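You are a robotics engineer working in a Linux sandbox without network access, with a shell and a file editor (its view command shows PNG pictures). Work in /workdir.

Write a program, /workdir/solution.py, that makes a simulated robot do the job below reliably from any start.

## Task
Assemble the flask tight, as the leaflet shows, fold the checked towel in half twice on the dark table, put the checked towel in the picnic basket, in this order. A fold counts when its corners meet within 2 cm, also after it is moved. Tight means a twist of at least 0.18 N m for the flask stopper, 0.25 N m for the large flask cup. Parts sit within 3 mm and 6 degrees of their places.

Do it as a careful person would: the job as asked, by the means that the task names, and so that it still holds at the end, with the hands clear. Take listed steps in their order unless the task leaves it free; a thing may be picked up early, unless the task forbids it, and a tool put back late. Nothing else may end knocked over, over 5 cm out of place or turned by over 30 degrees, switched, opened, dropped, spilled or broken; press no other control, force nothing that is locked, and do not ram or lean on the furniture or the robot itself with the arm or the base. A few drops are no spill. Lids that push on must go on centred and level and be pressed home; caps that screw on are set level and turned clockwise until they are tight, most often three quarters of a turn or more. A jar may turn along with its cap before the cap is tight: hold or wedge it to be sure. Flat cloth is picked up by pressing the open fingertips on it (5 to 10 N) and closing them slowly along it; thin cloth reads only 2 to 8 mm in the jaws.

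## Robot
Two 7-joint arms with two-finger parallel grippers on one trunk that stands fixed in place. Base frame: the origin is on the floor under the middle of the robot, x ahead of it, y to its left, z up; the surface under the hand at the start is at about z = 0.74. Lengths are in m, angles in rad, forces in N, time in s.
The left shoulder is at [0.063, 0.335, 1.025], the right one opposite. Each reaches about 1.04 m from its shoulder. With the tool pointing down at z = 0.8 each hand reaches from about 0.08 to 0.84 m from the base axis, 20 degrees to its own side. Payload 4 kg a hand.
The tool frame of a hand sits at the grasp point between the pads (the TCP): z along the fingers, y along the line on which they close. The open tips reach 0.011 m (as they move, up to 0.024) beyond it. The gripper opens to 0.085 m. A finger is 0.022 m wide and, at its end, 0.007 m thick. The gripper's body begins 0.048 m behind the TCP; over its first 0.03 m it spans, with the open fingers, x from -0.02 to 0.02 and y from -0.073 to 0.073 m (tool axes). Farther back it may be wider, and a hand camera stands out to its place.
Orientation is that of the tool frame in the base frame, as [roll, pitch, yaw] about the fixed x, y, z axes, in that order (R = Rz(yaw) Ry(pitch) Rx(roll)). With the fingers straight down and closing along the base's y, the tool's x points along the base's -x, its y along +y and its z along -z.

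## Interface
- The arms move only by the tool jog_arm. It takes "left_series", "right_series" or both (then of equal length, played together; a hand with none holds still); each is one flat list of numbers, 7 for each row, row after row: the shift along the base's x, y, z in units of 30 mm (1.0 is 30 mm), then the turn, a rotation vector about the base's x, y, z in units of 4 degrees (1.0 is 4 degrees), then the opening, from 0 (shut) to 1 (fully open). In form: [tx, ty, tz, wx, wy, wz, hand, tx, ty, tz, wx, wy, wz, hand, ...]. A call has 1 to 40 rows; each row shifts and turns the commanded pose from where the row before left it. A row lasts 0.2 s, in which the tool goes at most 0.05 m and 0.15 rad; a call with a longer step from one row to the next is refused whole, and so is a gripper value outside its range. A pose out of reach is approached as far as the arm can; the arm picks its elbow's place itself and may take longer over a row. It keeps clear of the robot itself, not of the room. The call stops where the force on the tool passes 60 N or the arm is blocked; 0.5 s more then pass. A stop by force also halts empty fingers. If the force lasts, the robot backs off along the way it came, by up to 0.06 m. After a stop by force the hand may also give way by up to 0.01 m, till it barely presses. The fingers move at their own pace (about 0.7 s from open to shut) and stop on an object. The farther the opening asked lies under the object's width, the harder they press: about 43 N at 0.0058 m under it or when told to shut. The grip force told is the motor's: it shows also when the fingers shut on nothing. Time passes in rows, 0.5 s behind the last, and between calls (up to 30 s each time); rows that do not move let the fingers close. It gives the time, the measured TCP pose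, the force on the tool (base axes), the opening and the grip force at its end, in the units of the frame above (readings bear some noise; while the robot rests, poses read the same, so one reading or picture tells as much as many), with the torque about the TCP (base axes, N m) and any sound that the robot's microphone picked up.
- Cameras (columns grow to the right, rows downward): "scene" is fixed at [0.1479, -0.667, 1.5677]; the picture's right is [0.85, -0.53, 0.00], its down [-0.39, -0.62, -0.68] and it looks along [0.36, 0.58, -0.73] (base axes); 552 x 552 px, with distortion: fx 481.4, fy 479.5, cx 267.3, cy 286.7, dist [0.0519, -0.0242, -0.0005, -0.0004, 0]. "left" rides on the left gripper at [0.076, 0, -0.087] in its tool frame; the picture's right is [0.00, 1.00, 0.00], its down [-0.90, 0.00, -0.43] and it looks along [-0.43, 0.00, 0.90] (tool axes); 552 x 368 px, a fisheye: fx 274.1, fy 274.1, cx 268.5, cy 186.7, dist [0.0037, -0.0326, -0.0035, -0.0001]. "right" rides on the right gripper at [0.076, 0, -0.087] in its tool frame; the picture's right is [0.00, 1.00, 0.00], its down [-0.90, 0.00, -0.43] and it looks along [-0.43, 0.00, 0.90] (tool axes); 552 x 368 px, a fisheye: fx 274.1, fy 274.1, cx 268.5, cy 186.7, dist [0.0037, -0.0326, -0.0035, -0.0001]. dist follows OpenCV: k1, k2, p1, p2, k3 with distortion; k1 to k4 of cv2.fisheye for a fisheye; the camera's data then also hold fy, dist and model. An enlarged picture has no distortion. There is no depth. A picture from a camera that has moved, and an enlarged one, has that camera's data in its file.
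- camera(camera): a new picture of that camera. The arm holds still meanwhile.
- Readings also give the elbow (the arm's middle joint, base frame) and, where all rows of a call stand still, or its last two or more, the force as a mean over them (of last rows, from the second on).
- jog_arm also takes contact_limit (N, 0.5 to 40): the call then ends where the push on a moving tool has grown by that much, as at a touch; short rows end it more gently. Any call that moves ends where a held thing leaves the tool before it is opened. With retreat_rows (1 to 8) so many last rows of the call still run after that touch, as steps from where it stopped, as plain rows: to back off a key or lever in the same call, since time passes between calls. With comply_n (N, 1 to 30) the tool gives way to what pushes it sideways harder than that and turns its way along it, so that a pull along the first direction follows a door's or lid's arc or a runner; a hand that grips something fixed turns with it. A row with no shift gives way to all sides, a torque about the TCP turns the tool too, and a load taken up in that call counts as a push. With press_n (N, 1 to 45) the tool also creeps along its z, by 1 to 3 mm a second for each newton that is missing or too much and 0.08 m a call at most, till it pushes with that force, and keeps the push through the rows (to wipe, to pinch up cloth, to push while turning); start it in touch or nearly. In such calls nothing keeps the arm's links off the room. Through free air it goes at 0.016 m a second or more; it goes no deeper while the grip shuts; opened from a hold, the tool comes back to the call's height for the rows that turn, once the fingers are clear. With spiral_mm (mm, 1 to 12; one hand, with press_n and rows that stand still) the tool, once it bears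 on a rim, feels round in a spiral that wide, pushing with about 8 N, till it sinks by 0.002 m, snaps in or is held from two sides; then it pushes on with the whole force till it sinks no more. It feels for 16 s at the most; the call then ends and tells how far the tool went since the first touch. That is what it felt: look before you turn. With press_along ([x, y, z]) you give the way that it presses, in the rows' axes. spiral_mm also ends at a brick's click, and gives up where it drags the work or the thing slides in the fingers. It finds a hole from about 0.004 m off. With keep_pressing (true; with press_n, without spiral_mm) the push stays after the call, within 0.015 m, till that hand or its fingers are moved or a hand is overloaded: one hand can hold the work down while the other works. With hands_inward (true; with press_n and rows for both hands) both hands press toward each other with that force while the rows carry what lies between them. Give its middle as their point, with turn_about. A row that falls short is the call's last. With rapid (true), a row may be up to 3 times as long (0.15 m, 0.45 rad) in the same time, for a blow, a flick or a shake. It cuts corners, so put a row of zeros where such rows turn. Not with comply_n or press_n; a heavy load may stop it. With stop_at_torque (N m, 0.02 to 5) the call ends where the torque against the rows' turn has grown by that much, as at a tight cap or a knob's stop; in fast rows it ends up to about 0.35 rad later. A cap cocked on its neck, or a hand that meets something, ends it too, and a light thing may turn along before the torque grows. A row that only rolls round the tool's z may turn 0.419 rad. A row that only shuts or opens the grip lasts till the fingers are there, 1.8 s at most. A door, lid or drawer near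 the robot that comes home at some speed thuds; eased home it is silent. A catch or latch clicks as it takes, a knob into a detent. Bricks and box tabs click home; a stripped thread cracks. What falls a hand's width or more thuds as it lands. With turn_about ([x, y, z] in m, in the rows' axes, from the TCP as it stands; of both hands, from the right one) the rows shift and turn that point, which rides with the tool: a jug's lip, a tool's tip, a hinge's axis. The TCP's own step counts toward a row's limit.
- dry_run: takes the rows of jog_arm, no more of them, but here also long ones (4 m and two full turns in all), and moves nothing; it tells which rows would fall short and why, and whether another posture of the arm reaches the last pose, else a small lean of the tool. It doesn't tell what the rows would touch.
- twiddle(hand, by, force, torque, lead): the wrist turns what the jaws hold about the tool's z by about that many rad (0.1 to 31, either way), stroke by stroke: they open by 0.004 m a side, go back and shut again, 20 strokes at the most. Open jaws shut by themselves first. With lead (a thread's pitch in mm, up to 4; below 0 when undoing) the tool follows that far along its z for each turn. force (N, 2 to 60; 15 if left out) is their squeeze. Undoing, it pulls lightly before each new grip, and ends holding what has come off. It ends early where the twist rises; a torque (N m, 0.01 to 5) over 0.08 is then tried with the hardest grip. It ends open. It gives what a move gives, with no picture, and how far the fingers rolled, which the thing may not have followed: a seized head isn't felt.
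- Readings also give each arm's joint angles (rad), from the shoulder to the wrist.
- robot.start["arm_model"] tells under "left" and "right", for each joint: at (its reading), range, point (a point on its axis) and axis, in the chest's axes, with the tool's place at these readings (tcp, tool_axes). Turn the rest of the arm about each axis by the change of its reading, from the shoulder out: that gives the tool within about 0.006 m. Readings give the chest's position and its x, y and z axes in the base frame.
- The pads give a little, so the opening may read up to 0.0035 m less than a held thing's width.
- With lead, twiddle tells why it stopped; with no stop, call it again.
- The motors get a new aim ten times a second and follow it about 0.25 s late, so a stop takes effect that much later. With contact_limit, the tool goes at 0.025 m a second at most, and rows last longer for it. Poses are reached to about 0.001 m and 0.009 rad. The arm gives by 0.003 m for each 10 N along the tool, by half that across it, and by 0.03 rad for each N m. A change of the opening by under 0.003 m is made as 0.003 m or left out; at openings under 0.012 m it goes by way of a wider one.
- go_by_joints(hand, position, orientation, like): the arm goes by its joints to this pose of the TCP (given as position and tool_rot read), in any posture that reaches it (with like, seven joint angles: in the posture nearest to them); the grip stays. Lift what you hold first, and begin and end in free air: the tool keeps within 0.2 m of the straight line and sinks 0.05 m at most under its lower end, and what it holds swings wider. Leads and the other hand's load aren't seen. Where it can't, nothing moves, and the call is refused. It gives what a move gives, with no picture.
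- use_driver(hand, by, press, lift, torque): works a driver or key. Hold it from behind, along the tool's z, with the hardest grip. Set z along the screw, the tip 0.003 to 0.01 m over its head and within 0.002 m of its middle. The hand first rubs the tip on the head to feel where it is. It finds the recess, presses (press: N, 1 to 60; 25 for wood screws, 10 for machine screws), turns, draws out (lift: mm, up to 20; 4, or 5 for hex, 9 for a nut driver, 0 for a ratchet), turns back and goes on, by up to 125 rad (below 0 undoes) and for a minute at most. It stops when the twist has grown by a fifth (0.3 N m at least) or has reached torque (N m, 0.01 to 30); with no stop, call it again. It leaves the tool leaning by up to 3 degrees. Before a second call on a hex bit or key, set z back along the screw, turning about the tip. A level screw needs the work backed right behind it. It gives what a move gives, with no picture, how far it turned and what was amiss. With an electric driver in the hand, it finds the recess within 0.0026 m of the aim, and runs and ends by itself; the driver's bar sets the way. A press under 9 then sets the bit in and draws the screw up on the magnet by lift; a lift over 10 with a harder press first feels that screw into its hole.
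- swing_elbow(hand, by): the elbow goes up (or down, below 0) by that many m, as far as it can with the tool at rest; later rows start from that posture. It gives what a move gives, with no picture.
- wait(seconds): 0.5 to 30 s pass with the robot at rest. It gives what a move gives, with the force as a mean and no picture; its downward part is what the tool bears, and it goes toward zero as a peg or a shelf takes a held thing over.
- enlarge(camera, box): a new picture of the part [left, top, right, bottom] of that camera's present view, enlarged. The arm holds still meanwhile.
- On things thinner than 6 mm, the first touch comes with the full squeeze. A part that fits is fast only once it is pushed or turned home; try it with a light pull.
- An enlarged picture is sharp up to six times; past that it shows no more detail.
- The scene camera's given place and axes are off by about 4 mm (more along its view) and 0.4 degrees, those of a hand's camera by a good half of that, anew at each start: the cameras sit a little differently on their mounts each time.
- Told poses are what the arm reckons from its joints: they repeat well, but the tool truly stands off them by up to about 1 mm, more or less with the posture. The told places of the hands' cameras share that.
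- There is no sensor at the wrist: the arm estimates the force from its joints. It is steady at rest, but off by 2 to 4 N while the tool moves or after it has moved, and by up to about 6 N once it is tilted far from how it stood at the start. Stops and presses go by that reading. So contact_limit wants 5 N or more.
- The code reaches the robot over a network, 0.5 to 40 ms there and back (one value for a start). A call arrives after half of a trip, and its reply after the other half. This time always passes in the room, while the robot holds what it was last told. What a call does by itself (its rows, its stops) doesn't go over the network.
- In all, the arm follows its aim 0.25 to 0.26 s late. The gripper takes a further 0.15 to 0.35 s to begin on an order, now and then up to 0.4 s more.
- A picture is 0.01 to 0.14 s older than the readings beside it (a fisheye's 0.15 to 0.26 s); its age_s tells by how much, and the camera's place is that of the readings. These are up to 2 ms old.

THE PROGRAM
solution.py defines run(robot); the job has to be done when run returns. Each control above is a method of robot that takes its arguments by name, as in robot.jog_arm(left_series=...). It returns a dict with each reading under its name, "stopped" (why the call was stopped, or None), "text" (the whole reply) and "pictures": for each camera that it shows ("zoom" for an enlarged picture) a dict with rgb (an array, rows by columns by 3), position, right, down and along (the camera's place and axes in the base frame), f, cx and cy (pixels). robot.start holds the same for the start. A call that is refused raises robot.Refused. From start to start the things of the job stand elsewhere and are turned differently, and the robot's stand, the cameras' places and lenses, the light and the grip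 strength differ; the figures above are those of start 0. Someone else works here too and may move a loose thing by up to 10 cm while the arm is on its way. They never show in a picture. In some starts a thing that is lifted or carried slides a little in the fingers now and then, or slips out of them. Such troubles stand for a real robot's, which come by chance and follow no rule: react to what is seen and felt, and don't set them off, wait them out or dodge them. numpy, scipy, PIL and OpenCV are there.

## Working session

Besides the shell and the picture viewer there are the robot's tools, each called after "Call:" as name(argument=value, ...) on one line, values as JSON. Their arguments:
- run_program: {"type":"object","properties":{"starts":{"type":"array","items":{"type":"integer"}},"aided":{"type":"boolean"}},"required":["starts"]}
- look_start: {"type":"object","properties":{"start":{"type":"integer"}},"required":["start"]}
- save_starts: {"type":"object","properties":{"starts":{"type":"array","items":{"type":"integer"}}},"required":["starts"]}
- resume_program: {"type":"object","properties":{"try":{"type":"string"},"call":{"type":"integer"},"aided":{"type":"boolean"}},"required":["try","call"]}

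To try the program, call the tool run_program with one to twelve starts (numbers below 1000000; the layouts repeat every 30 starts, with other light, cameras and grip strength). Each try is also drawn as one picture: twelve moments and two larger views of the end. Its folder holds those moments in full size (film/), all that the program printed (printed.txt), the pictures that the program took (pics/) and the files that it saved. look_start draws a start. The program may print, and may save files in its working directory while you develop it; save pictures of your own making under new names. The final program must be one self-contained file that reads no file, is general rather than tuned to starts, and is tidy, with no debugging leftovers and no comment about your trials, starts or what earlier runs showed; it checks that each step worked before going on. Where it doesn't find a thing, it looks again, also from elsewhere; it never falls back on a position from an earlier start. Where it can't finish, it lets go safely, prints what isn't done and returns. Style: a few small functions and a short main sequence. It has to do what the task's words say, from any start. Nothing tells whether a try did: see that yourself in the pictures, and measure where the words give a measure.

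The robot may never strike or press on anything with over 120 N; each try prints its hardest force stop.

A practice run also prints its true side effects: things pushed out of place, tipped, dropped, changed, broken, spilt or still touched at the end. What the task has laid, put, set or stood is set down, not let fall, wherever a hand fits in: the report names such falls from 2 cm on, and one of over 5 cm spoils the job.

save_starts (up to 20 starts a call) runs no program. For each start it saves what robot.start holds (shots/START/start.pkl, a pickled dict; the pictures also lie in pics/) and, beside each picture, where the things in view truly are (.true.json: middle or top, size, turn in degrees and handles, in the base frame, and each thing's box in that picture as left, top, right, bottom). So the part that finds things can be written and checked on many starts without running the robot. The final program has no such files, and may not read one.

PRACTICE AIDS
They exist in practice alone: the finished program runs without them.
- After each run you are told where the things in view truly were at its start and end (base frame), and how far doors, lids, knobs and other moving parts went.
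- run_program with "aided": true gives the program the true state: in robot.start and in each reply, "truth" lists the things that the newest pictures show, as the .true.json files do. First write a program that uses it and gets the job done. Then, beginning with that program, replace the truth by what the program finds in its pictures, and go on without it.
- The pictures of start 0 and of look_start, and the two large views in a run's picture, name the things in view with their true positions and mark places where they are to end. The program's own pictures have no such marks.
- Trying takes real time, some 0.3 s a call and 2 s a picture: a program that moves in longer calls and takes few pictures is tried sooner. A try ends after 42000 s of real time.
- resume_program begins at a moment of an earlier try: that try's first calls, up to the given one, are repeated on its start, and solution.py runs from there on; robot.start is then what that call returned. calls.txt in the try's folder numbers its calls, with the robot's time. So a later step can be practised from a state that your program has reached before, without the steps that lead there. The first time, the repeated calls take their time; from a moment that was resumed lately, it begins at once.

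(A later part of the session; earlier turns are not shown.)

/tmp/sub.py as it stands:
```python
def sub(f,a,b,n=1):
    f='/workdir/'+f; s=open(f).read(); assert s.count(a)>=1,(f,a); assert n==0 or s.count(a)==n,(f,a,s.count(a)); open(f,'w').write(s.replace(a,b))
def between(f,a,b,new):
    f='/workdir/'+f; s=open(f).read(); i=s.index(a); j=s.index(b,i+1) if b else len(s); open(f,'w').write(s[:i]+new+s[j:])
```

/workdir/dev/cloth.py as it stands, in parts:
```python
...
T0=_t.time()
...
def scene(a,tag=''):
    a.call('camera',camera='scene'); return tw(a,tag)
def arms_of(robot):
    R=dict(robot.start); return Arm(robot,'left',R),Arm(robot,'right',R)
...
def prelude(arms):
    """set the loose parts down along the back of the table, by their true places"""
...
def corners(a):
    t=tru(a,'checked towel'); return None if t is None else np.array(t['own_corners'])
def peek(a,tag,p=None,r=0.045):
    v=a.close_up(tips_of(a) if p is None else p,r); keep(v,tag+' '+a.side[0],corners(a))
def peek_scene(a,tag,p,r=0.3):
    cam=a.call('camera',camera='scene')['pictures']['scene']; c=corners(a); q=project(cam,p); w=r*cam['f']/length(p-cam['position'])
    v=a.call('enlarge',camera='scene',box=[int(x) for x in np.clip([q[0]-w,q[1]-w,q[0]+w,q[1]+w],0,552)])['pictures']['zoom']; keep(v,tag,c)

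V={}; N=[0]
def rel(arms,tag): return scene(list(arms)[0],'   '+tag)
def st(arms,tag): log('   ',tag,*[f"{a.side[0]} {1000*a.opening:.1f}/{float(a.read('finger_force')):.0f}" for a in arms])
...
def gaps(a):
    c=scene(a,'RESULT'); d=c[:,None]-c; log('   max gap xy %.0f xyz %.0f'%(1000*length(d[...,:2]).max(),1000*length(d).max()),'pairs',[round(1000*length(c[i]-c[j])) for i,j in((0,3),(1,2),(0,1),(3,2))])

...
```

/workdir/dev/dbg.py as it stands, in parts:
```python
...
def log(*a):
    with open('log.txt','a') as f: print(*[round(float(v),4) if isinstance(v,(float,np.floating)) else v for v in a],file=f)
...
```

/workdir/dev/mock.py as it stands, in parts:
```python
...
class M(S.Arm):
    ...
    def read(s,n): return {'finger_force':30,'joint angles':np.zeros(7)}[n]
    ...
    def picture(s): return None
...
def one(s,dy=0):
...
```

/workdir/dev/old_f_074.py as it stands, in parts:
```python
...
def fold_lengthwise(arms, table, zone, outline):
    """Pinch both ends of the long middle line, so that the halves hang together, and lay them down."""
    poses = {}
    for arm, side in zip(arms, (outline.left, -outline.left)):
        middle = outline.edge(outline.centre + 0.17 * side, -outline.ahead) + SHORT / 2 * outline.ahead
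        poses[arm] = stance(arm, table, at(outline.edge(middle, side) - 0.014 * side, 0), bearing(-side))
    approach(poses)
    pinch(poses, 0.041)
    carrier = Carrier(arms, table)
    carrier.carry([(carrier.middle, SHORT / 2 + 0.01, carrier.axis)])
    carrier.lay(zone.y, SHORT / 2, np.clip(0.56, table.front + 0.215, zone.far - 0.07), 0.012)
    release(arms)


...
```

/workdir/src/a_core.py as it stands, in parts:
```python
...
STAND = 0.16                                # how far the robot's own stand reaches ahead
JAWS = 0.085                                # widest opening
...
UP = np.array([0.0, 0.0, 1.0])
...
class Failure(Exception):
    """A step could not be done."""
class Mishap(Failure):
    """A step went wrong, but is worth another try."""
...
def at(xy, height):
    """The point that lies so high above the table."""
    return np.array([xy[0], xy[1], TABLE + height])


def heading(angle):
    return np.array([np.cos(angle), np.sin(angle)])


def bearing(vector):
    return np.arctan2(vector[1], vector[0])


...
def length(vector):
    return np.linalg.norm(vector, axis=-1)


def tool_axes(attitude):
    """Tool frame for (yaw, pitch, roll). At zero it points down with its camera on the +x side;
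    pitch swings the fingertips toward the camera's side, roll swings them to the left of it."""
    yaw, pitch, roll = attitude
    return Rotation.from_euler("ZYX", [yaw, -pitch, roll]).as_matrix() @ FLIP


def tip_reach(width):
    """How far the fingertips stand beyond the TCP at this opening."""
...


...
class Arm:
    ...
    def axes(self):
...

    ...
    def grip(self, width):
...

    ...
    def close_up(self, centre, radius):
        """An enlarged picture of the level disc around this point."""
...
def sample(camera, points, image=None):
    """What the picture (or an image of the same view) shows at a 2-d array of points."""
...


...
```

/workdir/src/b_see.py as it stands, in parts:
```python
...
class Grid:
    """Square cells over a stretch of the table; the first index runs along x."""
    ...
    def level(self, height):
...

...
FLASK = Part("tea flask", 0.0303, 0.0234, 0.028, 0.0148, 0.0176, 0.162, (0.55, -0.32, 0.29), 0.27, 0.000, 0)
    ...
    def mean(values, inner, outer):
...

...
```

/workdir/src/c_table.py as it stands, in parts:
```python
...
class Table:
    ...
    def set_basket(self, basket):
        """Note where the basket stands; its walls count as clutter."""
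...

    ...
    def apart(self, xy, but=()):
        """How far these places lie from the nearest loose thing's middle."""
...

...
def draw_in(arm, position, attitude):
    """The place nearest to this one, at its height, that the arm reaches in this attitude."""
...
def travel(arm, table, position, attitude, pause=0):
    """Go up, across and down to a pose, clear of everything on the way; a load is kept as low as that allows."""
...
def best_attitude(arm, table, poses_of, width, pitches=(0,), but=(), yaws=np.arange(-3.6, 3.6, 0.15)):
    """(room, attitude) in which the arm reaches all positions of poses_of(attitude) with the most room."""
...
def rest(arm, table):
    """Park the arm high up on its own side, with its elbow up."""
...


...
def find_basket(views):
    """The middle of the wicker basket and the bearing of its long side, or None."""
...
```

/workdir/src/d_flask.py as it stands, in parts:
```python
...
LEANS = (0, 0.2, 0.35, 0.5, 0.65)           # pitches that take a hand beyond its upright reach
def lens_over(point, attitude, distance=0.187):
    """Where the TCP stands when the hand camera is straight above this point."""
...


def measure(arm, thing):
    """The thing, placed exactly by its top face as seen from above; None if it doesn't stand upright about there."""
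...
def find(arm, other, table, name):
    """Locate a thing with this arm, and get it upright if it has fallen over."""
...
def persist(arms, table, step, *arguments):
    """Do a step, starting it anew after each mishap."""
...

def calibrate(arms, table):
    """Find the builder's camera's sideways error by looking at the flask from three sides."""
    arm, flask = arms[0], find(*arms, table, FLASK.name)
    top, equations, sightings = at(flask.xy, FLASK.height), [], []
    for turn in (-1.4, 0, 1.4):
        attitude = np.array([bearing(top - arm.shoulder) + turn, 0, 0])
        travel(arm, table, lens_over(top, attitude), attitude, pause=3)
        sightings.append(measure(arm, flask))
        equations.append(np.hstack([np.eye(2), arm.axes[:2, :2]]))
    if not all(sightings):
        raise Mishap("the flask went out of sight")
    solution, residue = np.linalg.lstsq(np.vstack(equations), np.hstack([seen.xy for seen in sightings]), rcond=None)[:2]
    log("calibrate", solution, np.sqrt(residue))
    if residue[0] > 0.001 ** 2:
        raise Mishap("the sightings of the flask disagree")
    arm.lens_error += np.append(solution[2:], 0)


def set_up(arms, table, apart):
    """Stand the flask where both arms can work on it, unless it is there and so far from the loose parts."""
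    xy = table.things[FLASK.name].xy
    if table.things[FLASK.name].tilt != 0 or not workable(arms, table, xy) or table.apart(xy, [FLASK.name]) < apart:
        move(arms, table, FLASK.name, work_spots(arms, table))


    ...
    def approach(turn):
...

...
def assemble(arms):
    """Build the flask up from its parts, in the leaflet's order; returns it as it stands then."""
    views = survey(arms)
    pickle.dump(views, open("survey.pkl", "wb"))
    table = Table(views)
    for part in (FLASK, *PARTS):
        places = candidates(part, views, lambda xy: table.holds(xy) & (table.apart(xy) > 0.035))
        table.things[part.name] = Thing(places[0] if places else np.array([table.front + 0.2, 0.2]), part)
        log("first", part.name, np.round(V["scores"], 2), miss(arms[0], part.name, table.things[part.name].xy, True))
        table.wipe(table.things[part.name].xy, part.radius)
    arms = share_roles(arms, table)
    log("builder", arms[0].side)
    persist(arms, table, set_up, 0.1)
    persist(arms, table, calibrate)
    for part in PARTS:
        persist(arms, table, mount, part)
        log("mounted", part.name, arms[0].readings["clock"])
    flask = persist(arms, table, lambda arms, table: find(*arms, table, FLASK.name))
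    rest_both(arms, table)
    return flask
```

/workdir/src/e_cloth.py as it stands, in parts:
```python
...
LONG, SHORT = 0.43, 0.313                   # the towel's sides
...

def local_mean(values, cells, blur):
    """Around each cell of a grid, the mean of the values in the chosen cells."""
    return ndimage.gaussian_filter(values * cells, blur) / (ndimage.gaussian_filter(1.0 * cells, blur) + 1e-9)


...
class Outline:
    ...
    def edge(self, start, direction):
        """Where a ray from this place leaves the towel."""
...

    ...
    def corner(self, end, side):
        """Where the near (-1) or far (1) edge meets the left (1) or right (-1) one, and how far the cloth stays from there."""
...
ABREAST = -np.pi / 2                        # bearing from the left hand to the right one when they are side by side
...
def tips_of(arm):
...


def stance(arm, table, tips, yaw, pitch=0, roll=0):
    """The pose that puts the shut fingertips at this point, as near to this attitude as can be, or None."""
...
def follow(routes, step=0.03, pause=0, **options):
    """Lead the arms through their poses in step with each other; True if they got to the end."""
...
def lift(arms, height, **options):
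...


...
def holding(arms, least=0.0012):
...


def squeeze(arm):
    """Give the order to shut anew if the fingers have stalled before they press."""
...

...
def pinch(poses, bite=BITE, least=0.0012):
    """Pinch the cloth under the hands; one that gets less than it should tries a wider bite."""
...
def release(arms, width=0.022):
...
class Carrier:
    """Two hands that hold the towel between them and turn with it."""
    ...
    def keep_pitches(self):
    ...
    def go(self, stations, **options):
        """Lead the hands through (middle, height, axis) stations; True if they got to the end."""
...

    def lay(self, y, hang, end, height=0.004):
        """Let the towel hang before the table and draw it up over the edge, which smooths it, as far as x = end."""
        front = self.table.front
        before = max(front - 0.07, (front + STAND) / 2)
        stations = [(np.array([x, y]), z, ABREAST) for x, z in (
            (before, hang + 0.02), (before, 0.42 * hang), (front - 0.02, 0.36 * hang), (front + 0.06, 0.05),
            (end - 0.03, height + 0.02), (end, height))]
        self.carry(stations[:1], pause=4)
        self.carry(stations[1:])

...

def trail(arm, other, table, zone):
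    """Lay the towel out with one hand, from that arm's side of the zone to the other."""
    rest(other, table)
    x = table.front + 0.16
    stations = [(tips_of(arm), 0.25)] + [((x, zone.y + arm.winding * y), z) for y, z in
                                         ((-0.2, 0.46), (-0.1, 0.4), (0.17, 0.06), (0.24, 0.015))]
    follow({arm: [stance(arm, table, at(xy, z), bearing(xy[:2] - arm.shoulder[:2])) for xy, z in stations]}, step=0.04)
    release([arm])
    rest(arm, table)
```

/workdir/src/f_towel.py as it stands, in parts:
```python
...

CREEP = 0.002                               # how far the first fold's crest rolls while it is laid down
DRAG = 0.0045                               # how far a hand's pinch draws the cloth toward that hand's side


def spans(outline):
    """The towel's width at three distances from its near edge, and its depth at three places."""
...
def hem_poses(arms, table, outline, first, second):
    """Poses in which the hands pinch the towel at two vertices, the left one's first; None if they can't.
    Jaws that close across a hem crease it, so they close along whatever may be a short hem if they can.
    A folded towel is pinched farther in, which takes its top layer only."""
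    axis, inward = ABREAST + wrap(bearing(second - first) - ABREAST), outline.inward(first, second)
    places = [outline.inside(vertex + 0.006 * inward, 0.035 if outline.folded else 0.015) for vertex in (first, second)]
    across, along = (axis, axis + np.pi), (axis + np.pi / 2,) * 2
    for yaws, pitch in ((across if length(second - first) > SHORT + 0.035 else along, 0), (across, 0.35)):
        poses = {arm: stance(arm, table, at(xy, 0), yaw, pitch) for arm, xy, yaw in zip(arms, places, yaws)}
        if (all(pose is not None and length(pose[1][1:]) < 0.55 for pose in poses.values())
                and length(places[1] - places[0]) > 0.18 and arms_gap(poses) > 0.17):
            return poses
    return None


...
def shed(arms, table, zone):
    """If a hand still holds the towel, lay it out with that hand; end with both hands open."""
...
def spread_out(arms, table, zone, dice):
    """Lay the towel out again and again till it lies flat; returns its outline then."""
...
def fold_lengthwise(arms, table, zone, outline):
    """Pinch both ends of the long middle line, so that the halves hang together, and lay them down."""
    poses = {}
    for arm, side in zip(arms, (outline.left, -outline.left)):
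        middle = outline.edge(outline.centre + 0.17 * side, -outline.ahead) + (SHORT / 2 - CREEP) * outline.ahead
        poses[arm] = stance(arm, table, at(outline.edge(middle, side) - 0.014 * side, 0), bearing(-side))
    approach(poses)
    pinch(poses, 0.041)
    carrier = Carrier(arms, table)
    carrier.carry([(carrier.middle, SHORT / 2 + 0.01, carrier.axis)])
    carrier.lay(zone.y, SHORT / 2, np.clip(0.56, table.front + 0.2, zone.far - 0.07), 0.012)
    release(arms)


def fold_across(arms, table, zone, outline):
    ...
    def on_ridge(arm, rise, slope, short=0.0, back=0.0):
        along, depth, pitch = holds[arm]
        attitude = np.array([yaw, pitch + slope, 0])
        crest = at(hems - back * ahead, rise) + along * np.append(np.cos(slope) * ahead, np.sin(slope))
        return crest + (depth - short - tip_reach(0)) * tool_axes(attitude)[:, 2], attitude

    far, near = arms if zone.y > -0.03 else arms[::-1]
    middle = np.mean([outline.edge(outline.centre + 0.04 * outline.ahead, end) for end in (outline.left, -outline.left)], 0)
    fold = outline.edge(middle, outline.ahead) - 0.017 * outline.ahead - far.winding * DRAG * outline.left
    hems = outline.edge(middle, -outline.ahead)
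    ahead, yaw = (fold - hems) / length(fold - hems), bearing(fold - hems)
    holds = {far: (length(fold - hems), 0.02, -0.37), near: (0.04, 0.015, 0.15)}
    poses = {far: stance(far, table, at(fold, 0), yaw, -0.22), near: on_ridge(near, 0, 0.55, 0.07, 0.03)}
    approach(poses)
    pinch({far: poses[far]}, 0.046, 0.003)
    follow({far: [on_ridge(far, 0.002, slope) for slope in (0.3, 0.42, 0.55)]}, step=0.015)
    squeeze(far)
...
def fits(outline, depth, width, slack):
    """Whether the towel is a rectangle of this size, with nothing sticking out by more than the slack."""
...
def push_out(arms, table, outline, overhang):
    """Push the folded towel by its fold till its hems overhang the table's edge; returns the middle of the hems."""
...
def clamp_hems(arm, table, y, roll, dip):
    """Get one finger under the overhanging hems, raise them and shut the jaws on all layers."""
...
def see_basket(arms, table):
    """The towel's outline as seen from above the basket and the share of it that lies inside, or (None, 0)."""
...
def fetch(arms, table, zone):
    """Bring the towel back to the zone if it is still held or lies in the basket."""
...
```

```bash
cd /workdir && python3 - <<'E'
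exec(open('/workdir/dev/sub.py').read())
f='src/d_flask.py'
between(f,'def calibrate(arms, table):','def set_up(','''def calibrate(arm, table, point, sight):
    """Find a camera's sideways error by looking down on a point from three sides; sight() tells where it seems to be."""
    equations, sightings = [], []
    for turn in (-1.4, 0, 1.4):
        attitude = np.array([bearing(point - arm.shoulder) + turn, 0, 0])
        travel(arm, table, lens_over(point, attitude), attitude, pause=3)
        sightings.append(sight())
        equations.append(np.hstack([np.eye(2), arm.axes[:2, :2]]))
    solution, residue = np.linalg.lstsq(np.vstack(equations), np.hstack(sightings), rcond=None)[:2]
    log("calibrate", arm.side, solution, np.sqrt(residue))
    if residue[0] > 0.001 ** 2:
        raise Mishap("the camera's sightings disagree")
    arm.lens_error += np.append(solution[2:], 0)


def calibrate_on_flask(arms, table):
    def sight():
        seen = measure(arms[0], flask)
        if not seen:
            raise Mishap("the flask went out of sight")
        return seen.xy

    flask = find(*arms, table, FLASK.name)
    calibrate(arms[0], table, at(flask.xy, FLASK.height), sight)


''')
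sub(f,'persist(arms, table, calibrate)','persist(arms, table, calibrate_on_flask)')
f='src/e_cloth.py'
sub(f,'''def local_mean(''','''def calibrate_on_checks(arm, table, xy):
    def sight():
        views.append(np.sqrt(sample(arm.close_up(at(xy, 0), 0.04), grid.level(0.002))))
        match = cv2.matchTemplate(views[-1], views[0][40:-40, 40:-40], cv2.TM_CCOEFF_NORMED)
        return grid.places(np.array(cv2.minMaxLoc(match)[3]))[0]

    grid, views = Grid(xy - 0.03, xy + 0.03, 0.0003), []
    calibrate(arm, table, at(xy, 0.002), sight)


def look_closely(arm, table, xy, radius=0.04):
    """An enlarged picture from straight above this place."""
    point = at(xy, 0.004)
    _, attitude = best_attitude(arm, table, lambda pose: [lens_over(point, pose)], arm.width, LEANS)
    if attitude is None:
        raise Mishap("the towel is out of reach")
    travel(arm, table, lens_over(point, attitude), attitude, pause=3)
    return arm.close_up(point, radius)


def local_mean(''')
between(f,'    def lay(self, y, hang, end','def trail(','''    def lean(self, axis, swings):
        """From now on swing each hand's fingertips by so many rad along x and y, while the hands stand on this axis."""
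        for yaw, tilt, swing in zip(self.yaws, self.tilts, swings):
            tilt += [heading(yaw + axis + side) @ swing for side in (0, np.pi / 2)]

    def lay(self, y, hang, end, height=0.004, lean=0.0):
        """Let the towel hang before the table and draw it up over the edge, which smooths it, as far as x = end.
        Where that is too near for the whole towel, a last pull upward fetches the rest."""
        def stations(*places):
            return [(np.array([x, y]), z, ABREAST) for x, z in places]

        front = self.table.front
        before, shortfall = max(front - 0.07, (front + STAND) / 2), max(front + hang - 0.018 - end, 0)
        self.carry(stations((before, hang + 0.02)), pause=4)
        self.carry(stations((before, 0.42 * hang), (front - 0.02, 0.36 * hang), (front + 0.06, 0.05)))
        self.lean(ABREAST, [(-lean, 0)] * 2)
        self.carry(stations((end - max(0.03 - 3 * shortfall, 0), height + 0.02 + 2 * shortfall), (end, height)))

    def lay_sideways(self, zone, turn):
        """Turn the towel so far and draw it out from right to left, with the hands leaning apart."""
        x, axis = min(self.table.front + 0.18, zone.far - 0.035 - self.span / 2), ABREAST + turn
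        self.lean(axis, [(0.3, 0.5 * arm.winding) for arm in self.arms])
        self.carry([(np.array([x - 0.03, zone.y - 0.1]), 0.47, axis - turn / 2), (np.array([x, zone.y - 0.25]), 0.47, axis)], pause=3)
        self.carry([(np.array([x, zone.y + y]), z, axis) for y, z in ((-0.13, 0.3), (0, 0.17), (0.12, 0.05), (0.22, 0.008))])


''')
f='src/f_towel.py'
sub(f,'''CREEP = 0.002                               # how far the first fold's crest rolls while it is laid down
DRAG = 0.0045                               # how far a hand's pinch draws the cloth toward that hand's side


''','')
sub(f,'(SHORT / 2 - CREEP) * outline.ahead','SHORT / 2 * outline.ahead')
sub(f,' - far.winding * DRAG * outline.left','')
sub(f,'''    places = [outline.inside(vertex + 0.006 * inward, 0.035 if outline.folded else 0.015) for vertex in (first, second)]
''','''    inboard = (second - first) * 0.085 * (length(second - first) > 0.39)
    places = [outline.inside(vertex + 0.006 * inward, 0.035 if outline.folded else 0.015)
              for vertex in (first + inboard, second - inboard)]
''')
sub(f,'''    Jaws that close across a hem crease it, so they close along whatever may be a short hem if they can.
''','''    Jaws that close across a hem crease it, so they close along whatever may be a short hem if they can,
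    and they keep off the very corners of a long one.
''')
E
cat > dev/x33.py <<'E'
CAP=5000
_see=see_towel
def see_towel(arms,table,zone):
    if V.get('spreading') and _t.time()-T0>CAP: raise Failure('time')
    return _see(arms,table,zone)
def shot(arm,table,xy,tag):
    try: v=look_closely(arm,table,xy)
    except Mishap as m: return log('   no shot',tag,m)
    pickle.dump((v,corners(arm),xy,V['layout']),open('shot_%d_%s.pkl'%(V['k'],tag),'wb'))
def medium(arm,table,xy,tag,r=0.15):
    att=np.array([0,0.25,0]); travel(arm,table,draw_in(arm,lens_over(at(xy,0),att,0.36),att),att,pause=3)
    v=arm.close_up(at(xy,0.005),r); pickle.dump((v,corners(arm),xy,V['layout']),open('shot_%d_%s.pkl'%(V['k'],tag),'wb'))
def shots(arms,table,o,tag):
    for e in (1,-1):
        for a in arms: shot(a,table,o.corner(e,-a.winding)[0],'%s_%s%s'%(tag,'nf'[e>0],a.side[0]))
def packet_shots(arms,table,K,centre,u,tag):
    L,R=arms; v=heading(bearing(u)+np.pi/2); u=u*np.sign(u@(centre-K)); v=v*np.sign(v@(centre-K))
    medium(R,table,K+0.108*u+0.078*v,tag+'_m')
    for n,p in (('u',K+0.213*u),('v',K+0.155*v),('k',K)): shot(R,table,p,tag+'_'+n)
def F1(arms,table,zone,outline,lean):
    poses={}; c=scene(arms[0],'FLAT'); near=c[np.argsort(c[:,0])[:2],:2]; near=near[np.argsort(-near[:,1])]
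    for arm,side,n in zip(arms,(outline.left,-outline.left),near):
        middle=outline.edge(outline.centre+0.17*side,-outline.ahead)+SHORT/2*outline.ahead; log('   F1 aim',arm.side,round(1000*((middle-n)@outline.ahead-SHORT/2),1))
        poses[arm]=stance(arm,table,at(outline.edge(middle,side)-0.014*side,0),bearing(-side))
    approach(poses); pinch(poses,0.041); carrier=Carrier(arms,table)
    carrier.carry([(carrier.middle,SHORT/2+0.01,carrier.axis)])
    carrier.lay(zone.y,SHORT/2,np.clip(0.56,table.front+0.2,zone.far-0.07),0.012,lean); log('   F1 tilts',[a.attitude for a in arms])
    release(arms)
def F2(arms,table,zone,outline,kind,lean):
    def on_ridge(arm,rise,slope,short=0.0,back=0.0):
        along,depth,pitch=holds[arm]; attitude=np.array([yaw,pitch+slope,0])
        crest=at(hems-back*ahead,rise)+along*np.append(np.cos(slope)*ahead,np.sin(slope))
        return crest+(depth-short-tip_reach(0))*tool_axes(attitude)[:,2],attitude
    far,near=arms if zone.y>-0.03 else arms[::-1]
    middle=np.mean([outline.edge(outline.centre+0.04*outline.ahead,end) for end in (outline.left,-outline.left)],0)
    c=scene(arms[0],'STRIP'); off=(c[:,:2].mean(0)-middle)@outline.left; log('   F2 aim off',round(1000*off,1),'far',far.side); middle=middle+off*outline.left
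    fold=outline.edge(middle,outline.ahead)-0.017*outline.ahead-far.winding*0.001*outline.left
    hems=outline.edge(middle,-outline.ahead); ahead,yaw=(fold-hems)/length(fold-hems),bearing(fold-hems)
    holds={far:(length(fold-hems),0.02,-0.37),near:(0.04,0.015 if kind>1 else 0.018,0.15)}
    S=0.75 if kind<2 else 0.55
    poses={far:stance(far,table,at(fold,0),yaw,-0.22),near:on_ridge(near,0,0.55,0.07,0.03)}
    approach(poses); pinch({far:poses[far]},0.046,0.003); rel(arms,'d:pinched')
    follow({far:[on_ridge(far,0.002,slope) for slope in (0.3,0.42,0.55)]},step=0.015); squeeze(far); rel(arms,'d:s55')
    near.width=0.06
    if kind==0:
        follow({far:[on_ridge(far,0.002,S)],near:[on_ridge(near,0.002,S,0.07,0.02)]},step=0.015); rel(arms,'d:s75')
    if kind==2:
        follow({far:[on_ridge(far,0.002,0.8)],near:[on_ridge(near,0.002,0.75,0.07,0.04)]},step=0.015,pause=1); rel(arms,'d:s80')
        follow({far:[on_ridge(far,0.002,S)],near:[on_ridge(near,0.002,S,0.07,0.03)]},step=0.015); rel(arms,'d:back')
    if kind==3:
        follow({far:[on_ridge(far,0.03,0.5)],near:[on_ridge(near,0.01,0.55,0.07,0.03)]},step=0.015,pause=1); rel(arms,'d:up')
        peek_scene(near,'up',at(hems+0.06*ahead,0.04),0.13)
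        follow({far:[on_ridge(far,0.006,S)]},step=0.015); rel(arms,'d:back')
    first=0.55 if kind==1 else S
    follow({near:[on_ridge(near,0.002,first,short) for short in (0.055,0)]},step=0.02,pause=1)
    if kind==1:
        near.grip(0.03); rel(arms,'d:guided'); follow({a:[on_ridge(a,0.004,S)] for a in arms},step=0.01,pause=1); rel(arms,'d:s75')
    peek(near,'astride %d.%d'%(V['k'],kind),r=0.07); peek_scene(near,'astride',at(hems+0.06*ahead,0.04),0.13)
    near.grip(0); squeeze(near); st(arms,'clamped'); rel(arms,'d:clamped')
    if near.opening>0.007:
        release(arms,0.04); raise Mishap('the ridge of the second fold came out double')
    stations=[(0.015,0.55)]*(kind<2)+[(0.035,0.35),(0.1,0.12),(LONG/2+0.025,0.12,0,max(hems[0]-0.42,0))]
    follow({arm:[on_ridge(arm,*station) for station in stations] for arm in arms},step=0.02)
    carrier=Carrier(arms,table); carrier.keep_pitches()
    carrier.carry([(carrier.middle,LONG/2+0.01,axis) for axis in (carrier.axis,ABREAST)],step=0.025,pause=2)
    rel(arms,'turned'); peek_scene(near,'turned',at(carrier.middle,0.12),0.17)
    carrier.lay(np.clip(0.05,zone.y,zone.y+0.1),LONG/2,table.front+0.225,0.006,lean); log('   F2 tilts',[a.attitude for a in arms]); rel(arms,'F2 laid')
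    release(arms)
def lay_in_basket(arm,table):
    def along_basket(stations):
        centre,angle=table.basket
        return [stance(arm,table,at(centre+along*heading(angle),height),angle-np.pi/2,lean,-roll) for along,height,roll in stations]
    def carry(route,**options):
        if not follow({arm:route},**options) or not holding([arm],0.003): raise Mishap("the towel did not follow the hand")
    tips,(yaw,lean,roll)=tips_of(arm)[:2],arm.attitude; R=V['roll']; rel([arm],'hems clamped')
    carry([stance(arm,table,at(tips+[back,0],height),yaw,lean,share*roll) for back,height,share in ((0.005,0.04,0.9),(0.05,0.14,0.4),(0.11,0.22,0),(0.11,0.28,0))],pause=2)
    rel([arm],'lifted')
    carry(along_basket([(-0.185,0.28,0)]),pause=3)
    table.set_basket(find_basket([arm.picture()]) or table.basket)
    carry(along_basket([(-0.185,0.28,0),(-0.185,0.22,0)]),pause=2)
    carry(along_basket([(-0.13,0.19,0),(-0.03,0.12,0.3*R),(0.03,0.06,0.7*R),(0.072,0.022,R)]),step=0.02)
    rel([arm],'in basket'); release([arm],0.03)
def gap_of(c): return length(c[:,None]-c).max()
def run(robot):
    arms=L,R=arms_of(robot); s,table,zone=prelude(arms); V['layout']=s; dice=np.random.default_rng(s); packed=False
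    for k in range(9):
        n=[10,19,27,13,29,21,22,3,4,8,16,24].index(s); V['k']=k
        kind,lean1,lean2,V['roll']=(n+k)%4,0.4*((n//4+k)%2),0.45*((n//2+k//2+k)%2),(0.35,-0.1,-0.5)[(n+k)%3]
        log('ATTEMPT',k,'kind',kind,'lean',lean1,lean2,'roll',V['roll'],'real',round(_t.time()-T0))
        try:
            V['spreading']=True
            if packed: fetch(arms,table,zone)
            packed=False; shed(arms,table,zone)
            o=spread_out(arms,table,zone,dice); V['spreading']=False
            if not all(a.lens_error.any() for a in arms):
                for a in arms:
                    try: calibrate_on_checks(a,table,o.centre-0.13*a.winding*o.left)
                    except Mishap as m: log('   ',m)
                o=see_towel(arms,table,zone)
            shots(arms,table,o,'flat'); F1(arms,table,zone,o,lean1)
            o=see_towel(arms,table,zone); gaps(L); fits(o,SHORT/2,LONG,0.01); shots(arms,table,o,'strip'); c=corners(R)
            if c is not None and max(length(c[0]-c[3]),length(c[1]-c[2]))>0.03: raise Mishap('the first fold came out askew')
            F2(arms,table,zone,o,kind,lean2)
            o=see_towel(arms,table,zone); gaps(L); c=corners(L); fits(o,LONG/2+0.002,SHORT/2,0.01); rest(L,table)
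            if gap_of(c)<0.06: packet_shots(arms,table,c[:,:2].mean(0),o.centre,o.ahead,'packet')
            if gap_of(c)>0.03: raise Mishap('the second fold came out askew')
            rest(R,table)
            overhang,roll,dip=(0.03,0.7,0.036) if table.front>STAND+0.09 else (0.026,0.55,0.02)
            hems=push_out(arms,table,o,overhang); rest(L,table); packed=True
            clamp_hems(R,table,hems[1],roll,dip); lay_in_basket(R,table)
            o,inside=see_basket(arms,table); gaps(L); c=corners(L); K=c[:,:2].mean(0)
            packet_shots(arms,table,K,table.basket[0],heading(table.basket[1]),'basket')
            if c[:,2].max()-c[:,2].min()>0.011:
                R.width=0; p=stance(R,table,at(K+0.008*(table.basket[0]-K)/length(table.basket[0]-K),0.018),table.basket[1])
                if p: travel(R,table,p[0]+0.05*UP,p[1]); R.go(p[0]); R.go(pause=6,press_n=4); lift([R],0.08); R.grip(JAWS); rel(arms,'patted')
            raise Mishap('done')
        except Mishap as m: log('REDO',m)
        except (Failure,robot.Refused) as f: log('FAILED',f); break
E
./mk.sh dev/layouts.py dev/cloth.py dev/x33.py && sed -n 50,70p dev/mock.py && python3 dev/mock.py | cut -c1-220 | head -40
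```

```text
        S.see_basket=lambda arms,t:(S.rest(arms[0],t),S.look_down(arms[1:],t,S.Zone(0,t.basket[0][1])),(Rect(m,(0.217,0.1565),t,z),1))[2]
        S.pack(arms,t,Rect(m-[0.095,0],(0.217,0.1565),t,z),0.02); S.rest_both(arms,t)
    except S.Failure as f:
        import traceback; PROB.append(('FAIL',str(f),[x.name for x in traceback.extract_tb(f.__traceback__)][1:]))
    if PROB: print(s,'front %.2f far %.2f y %.2f'%(t.front,z.far,z.y),*PROB,sep='\n     ' if len(PROB)>1 else ' ')
for a in sys.argv[1:] or range(30): one(*[f(v) for f,v in zip((int,float),str(a).split(':'))])Traceback (most recent call last):
  File "/workdir/dev/mock.py", line 55, in <module>
    for a in sys.argv[1:] or range(30): one(*[f(v) for f,v in zip((int,float),str(a).split(':'))])
                                        ~~~^^^^^^^^^^^^^^^^^^^^^^^^^^^^^^^^^^^^^^^^^^^^^^^^^^^^^^^
  File "/workdir/dev/mock.py", line 51, in one
    S.pack(arms,t,Rect(m-[0.095,0],(0.217,0.1565),t,z),0.02); S.rest_both(arms,t)
    ~~~~~~^^^^^^^^^^^^^^^^^^^^^^^^^^^^^^^^^^^^^^^^^^^^^^^^^^
  File "/workdir/solution.py", line 1917, in pack
    lay_in_basket(right, table)
    ~~~~~~~~~~~~~^^^^^^^^^^^^^^
  File "/workdir/solution.py", line 2212, in lay_in_basket
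    tips,(yaw,lean,roll)=tips_of(arm)[:2],arm.attitude; R=V['roll']; rel([arm],'hems clamped')
                                                          ~^^^^^^^^
KeyError: 'roll'
```

```bash
cd /workdir && python3 - <<'E' | cut -c1-230 | head -50
src=open('dev/mock.py').read().rsplit('\nfor a in sys.argv',1)[0]
exec(src)
S.V['k']=0
def scene(a,t=''): 
    c=CUR[0]; return np.array([[*(c.centre+np.array([a*c.size[0],b*c.size[1]])/2),0.74] for a,b in((-1,1),(-1,-1),(1,-1),(1,1))])
S.scene=scene; CUR=[None]
for kind,l1,l2,roll in ((0,0.4,0.45,-0.5),(2,0,0,-0.1),(3,0,0,0.35)):
    S.V['roll']=roll; print('kind',kind)
    def f1(arms,t,z,o): CUR[0]=o; S.F1(arms,t,z,o,l1)
    def f2(arms,t,z,o): CUR[0]=o; S.F2(arms,t,z,o,kind,l2)
    S.fold_lengthwise,S.fold_across=f1,f2
    for s in [10,19,27,13,29,21,22,3,4,8,16,24]: one(s)
E
```

```text
kind 0
10
     front 0.32 far 0.63 y 0.14
     ('one>f2>F2', {'gap': np.float64(0.088)})
     ('one>f2>F2', {'gap': np.float64(0.088)})
13 front 0.37 far 0.70 y 0.10 ('one>f2>F2>release', {'right reach': np.float64(0.003), 'right span': np.float64(0.74)})
21
     front 0.32 far 0.69 y -0.18
     ('one>f1>F1>release', {'left joint': [2.0, 1.1]})
     ('one>f2>F2', {'gap': np.float64(0.079)})
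     ('one>f2>F2', {'gap': np.float64(0.078)})
22
     front 0.42 far 0.79 y 0.00
     ('one>f1>F1>release', {'left reach': np.float64(0.001), 'left span': np.float64(0.74), 'right reach': np.float64(0.001), 'right span': np.float64(0.74)})
     ('one>look_down', {'left joint': [2.0, 1.4], 'right joint': [2.0, 1.4]})
     ('one>f2>F2', {'left reach': np.float64(0.015), 'left span': np.float64(0.74), 'left joint': [2.0, -0.5]})
     ('one>f2>F2>release', {'left reach': np.float64(0.008), 'left span': np.float64(0.74)})
     ('one>look_down', {'left joint': [2.0, -1.8]})
kind 2
10
     front 0.32 far 0.63 y 0.14
     ('one>f2>F2', {'gap': np.float64(0.09)})
     ('one>f2>F2', {'gap': np.float64(0.089)})
21
     front 0.32 far 0.69 y -0.18
     ('one>f2>F2', {'gap': np.float64(0.08)})
     ('one>f2>F2', {'gap': np.float64(0.08)})
kind 3
10
     front 0.32 far 0.63 y 0.14
     ('one>f2>F2', {'gap': np.float64(0.09)})
     ('one>f2>F2', {'gap': np.float64(0.089)})
21
     front 0.32 far 0.69 y -0.18
     ('one>f2>F2', {'gap': np.float64(0.08)})
     ('one>f2>F2', {'gap': np.float64(0.08)})
```

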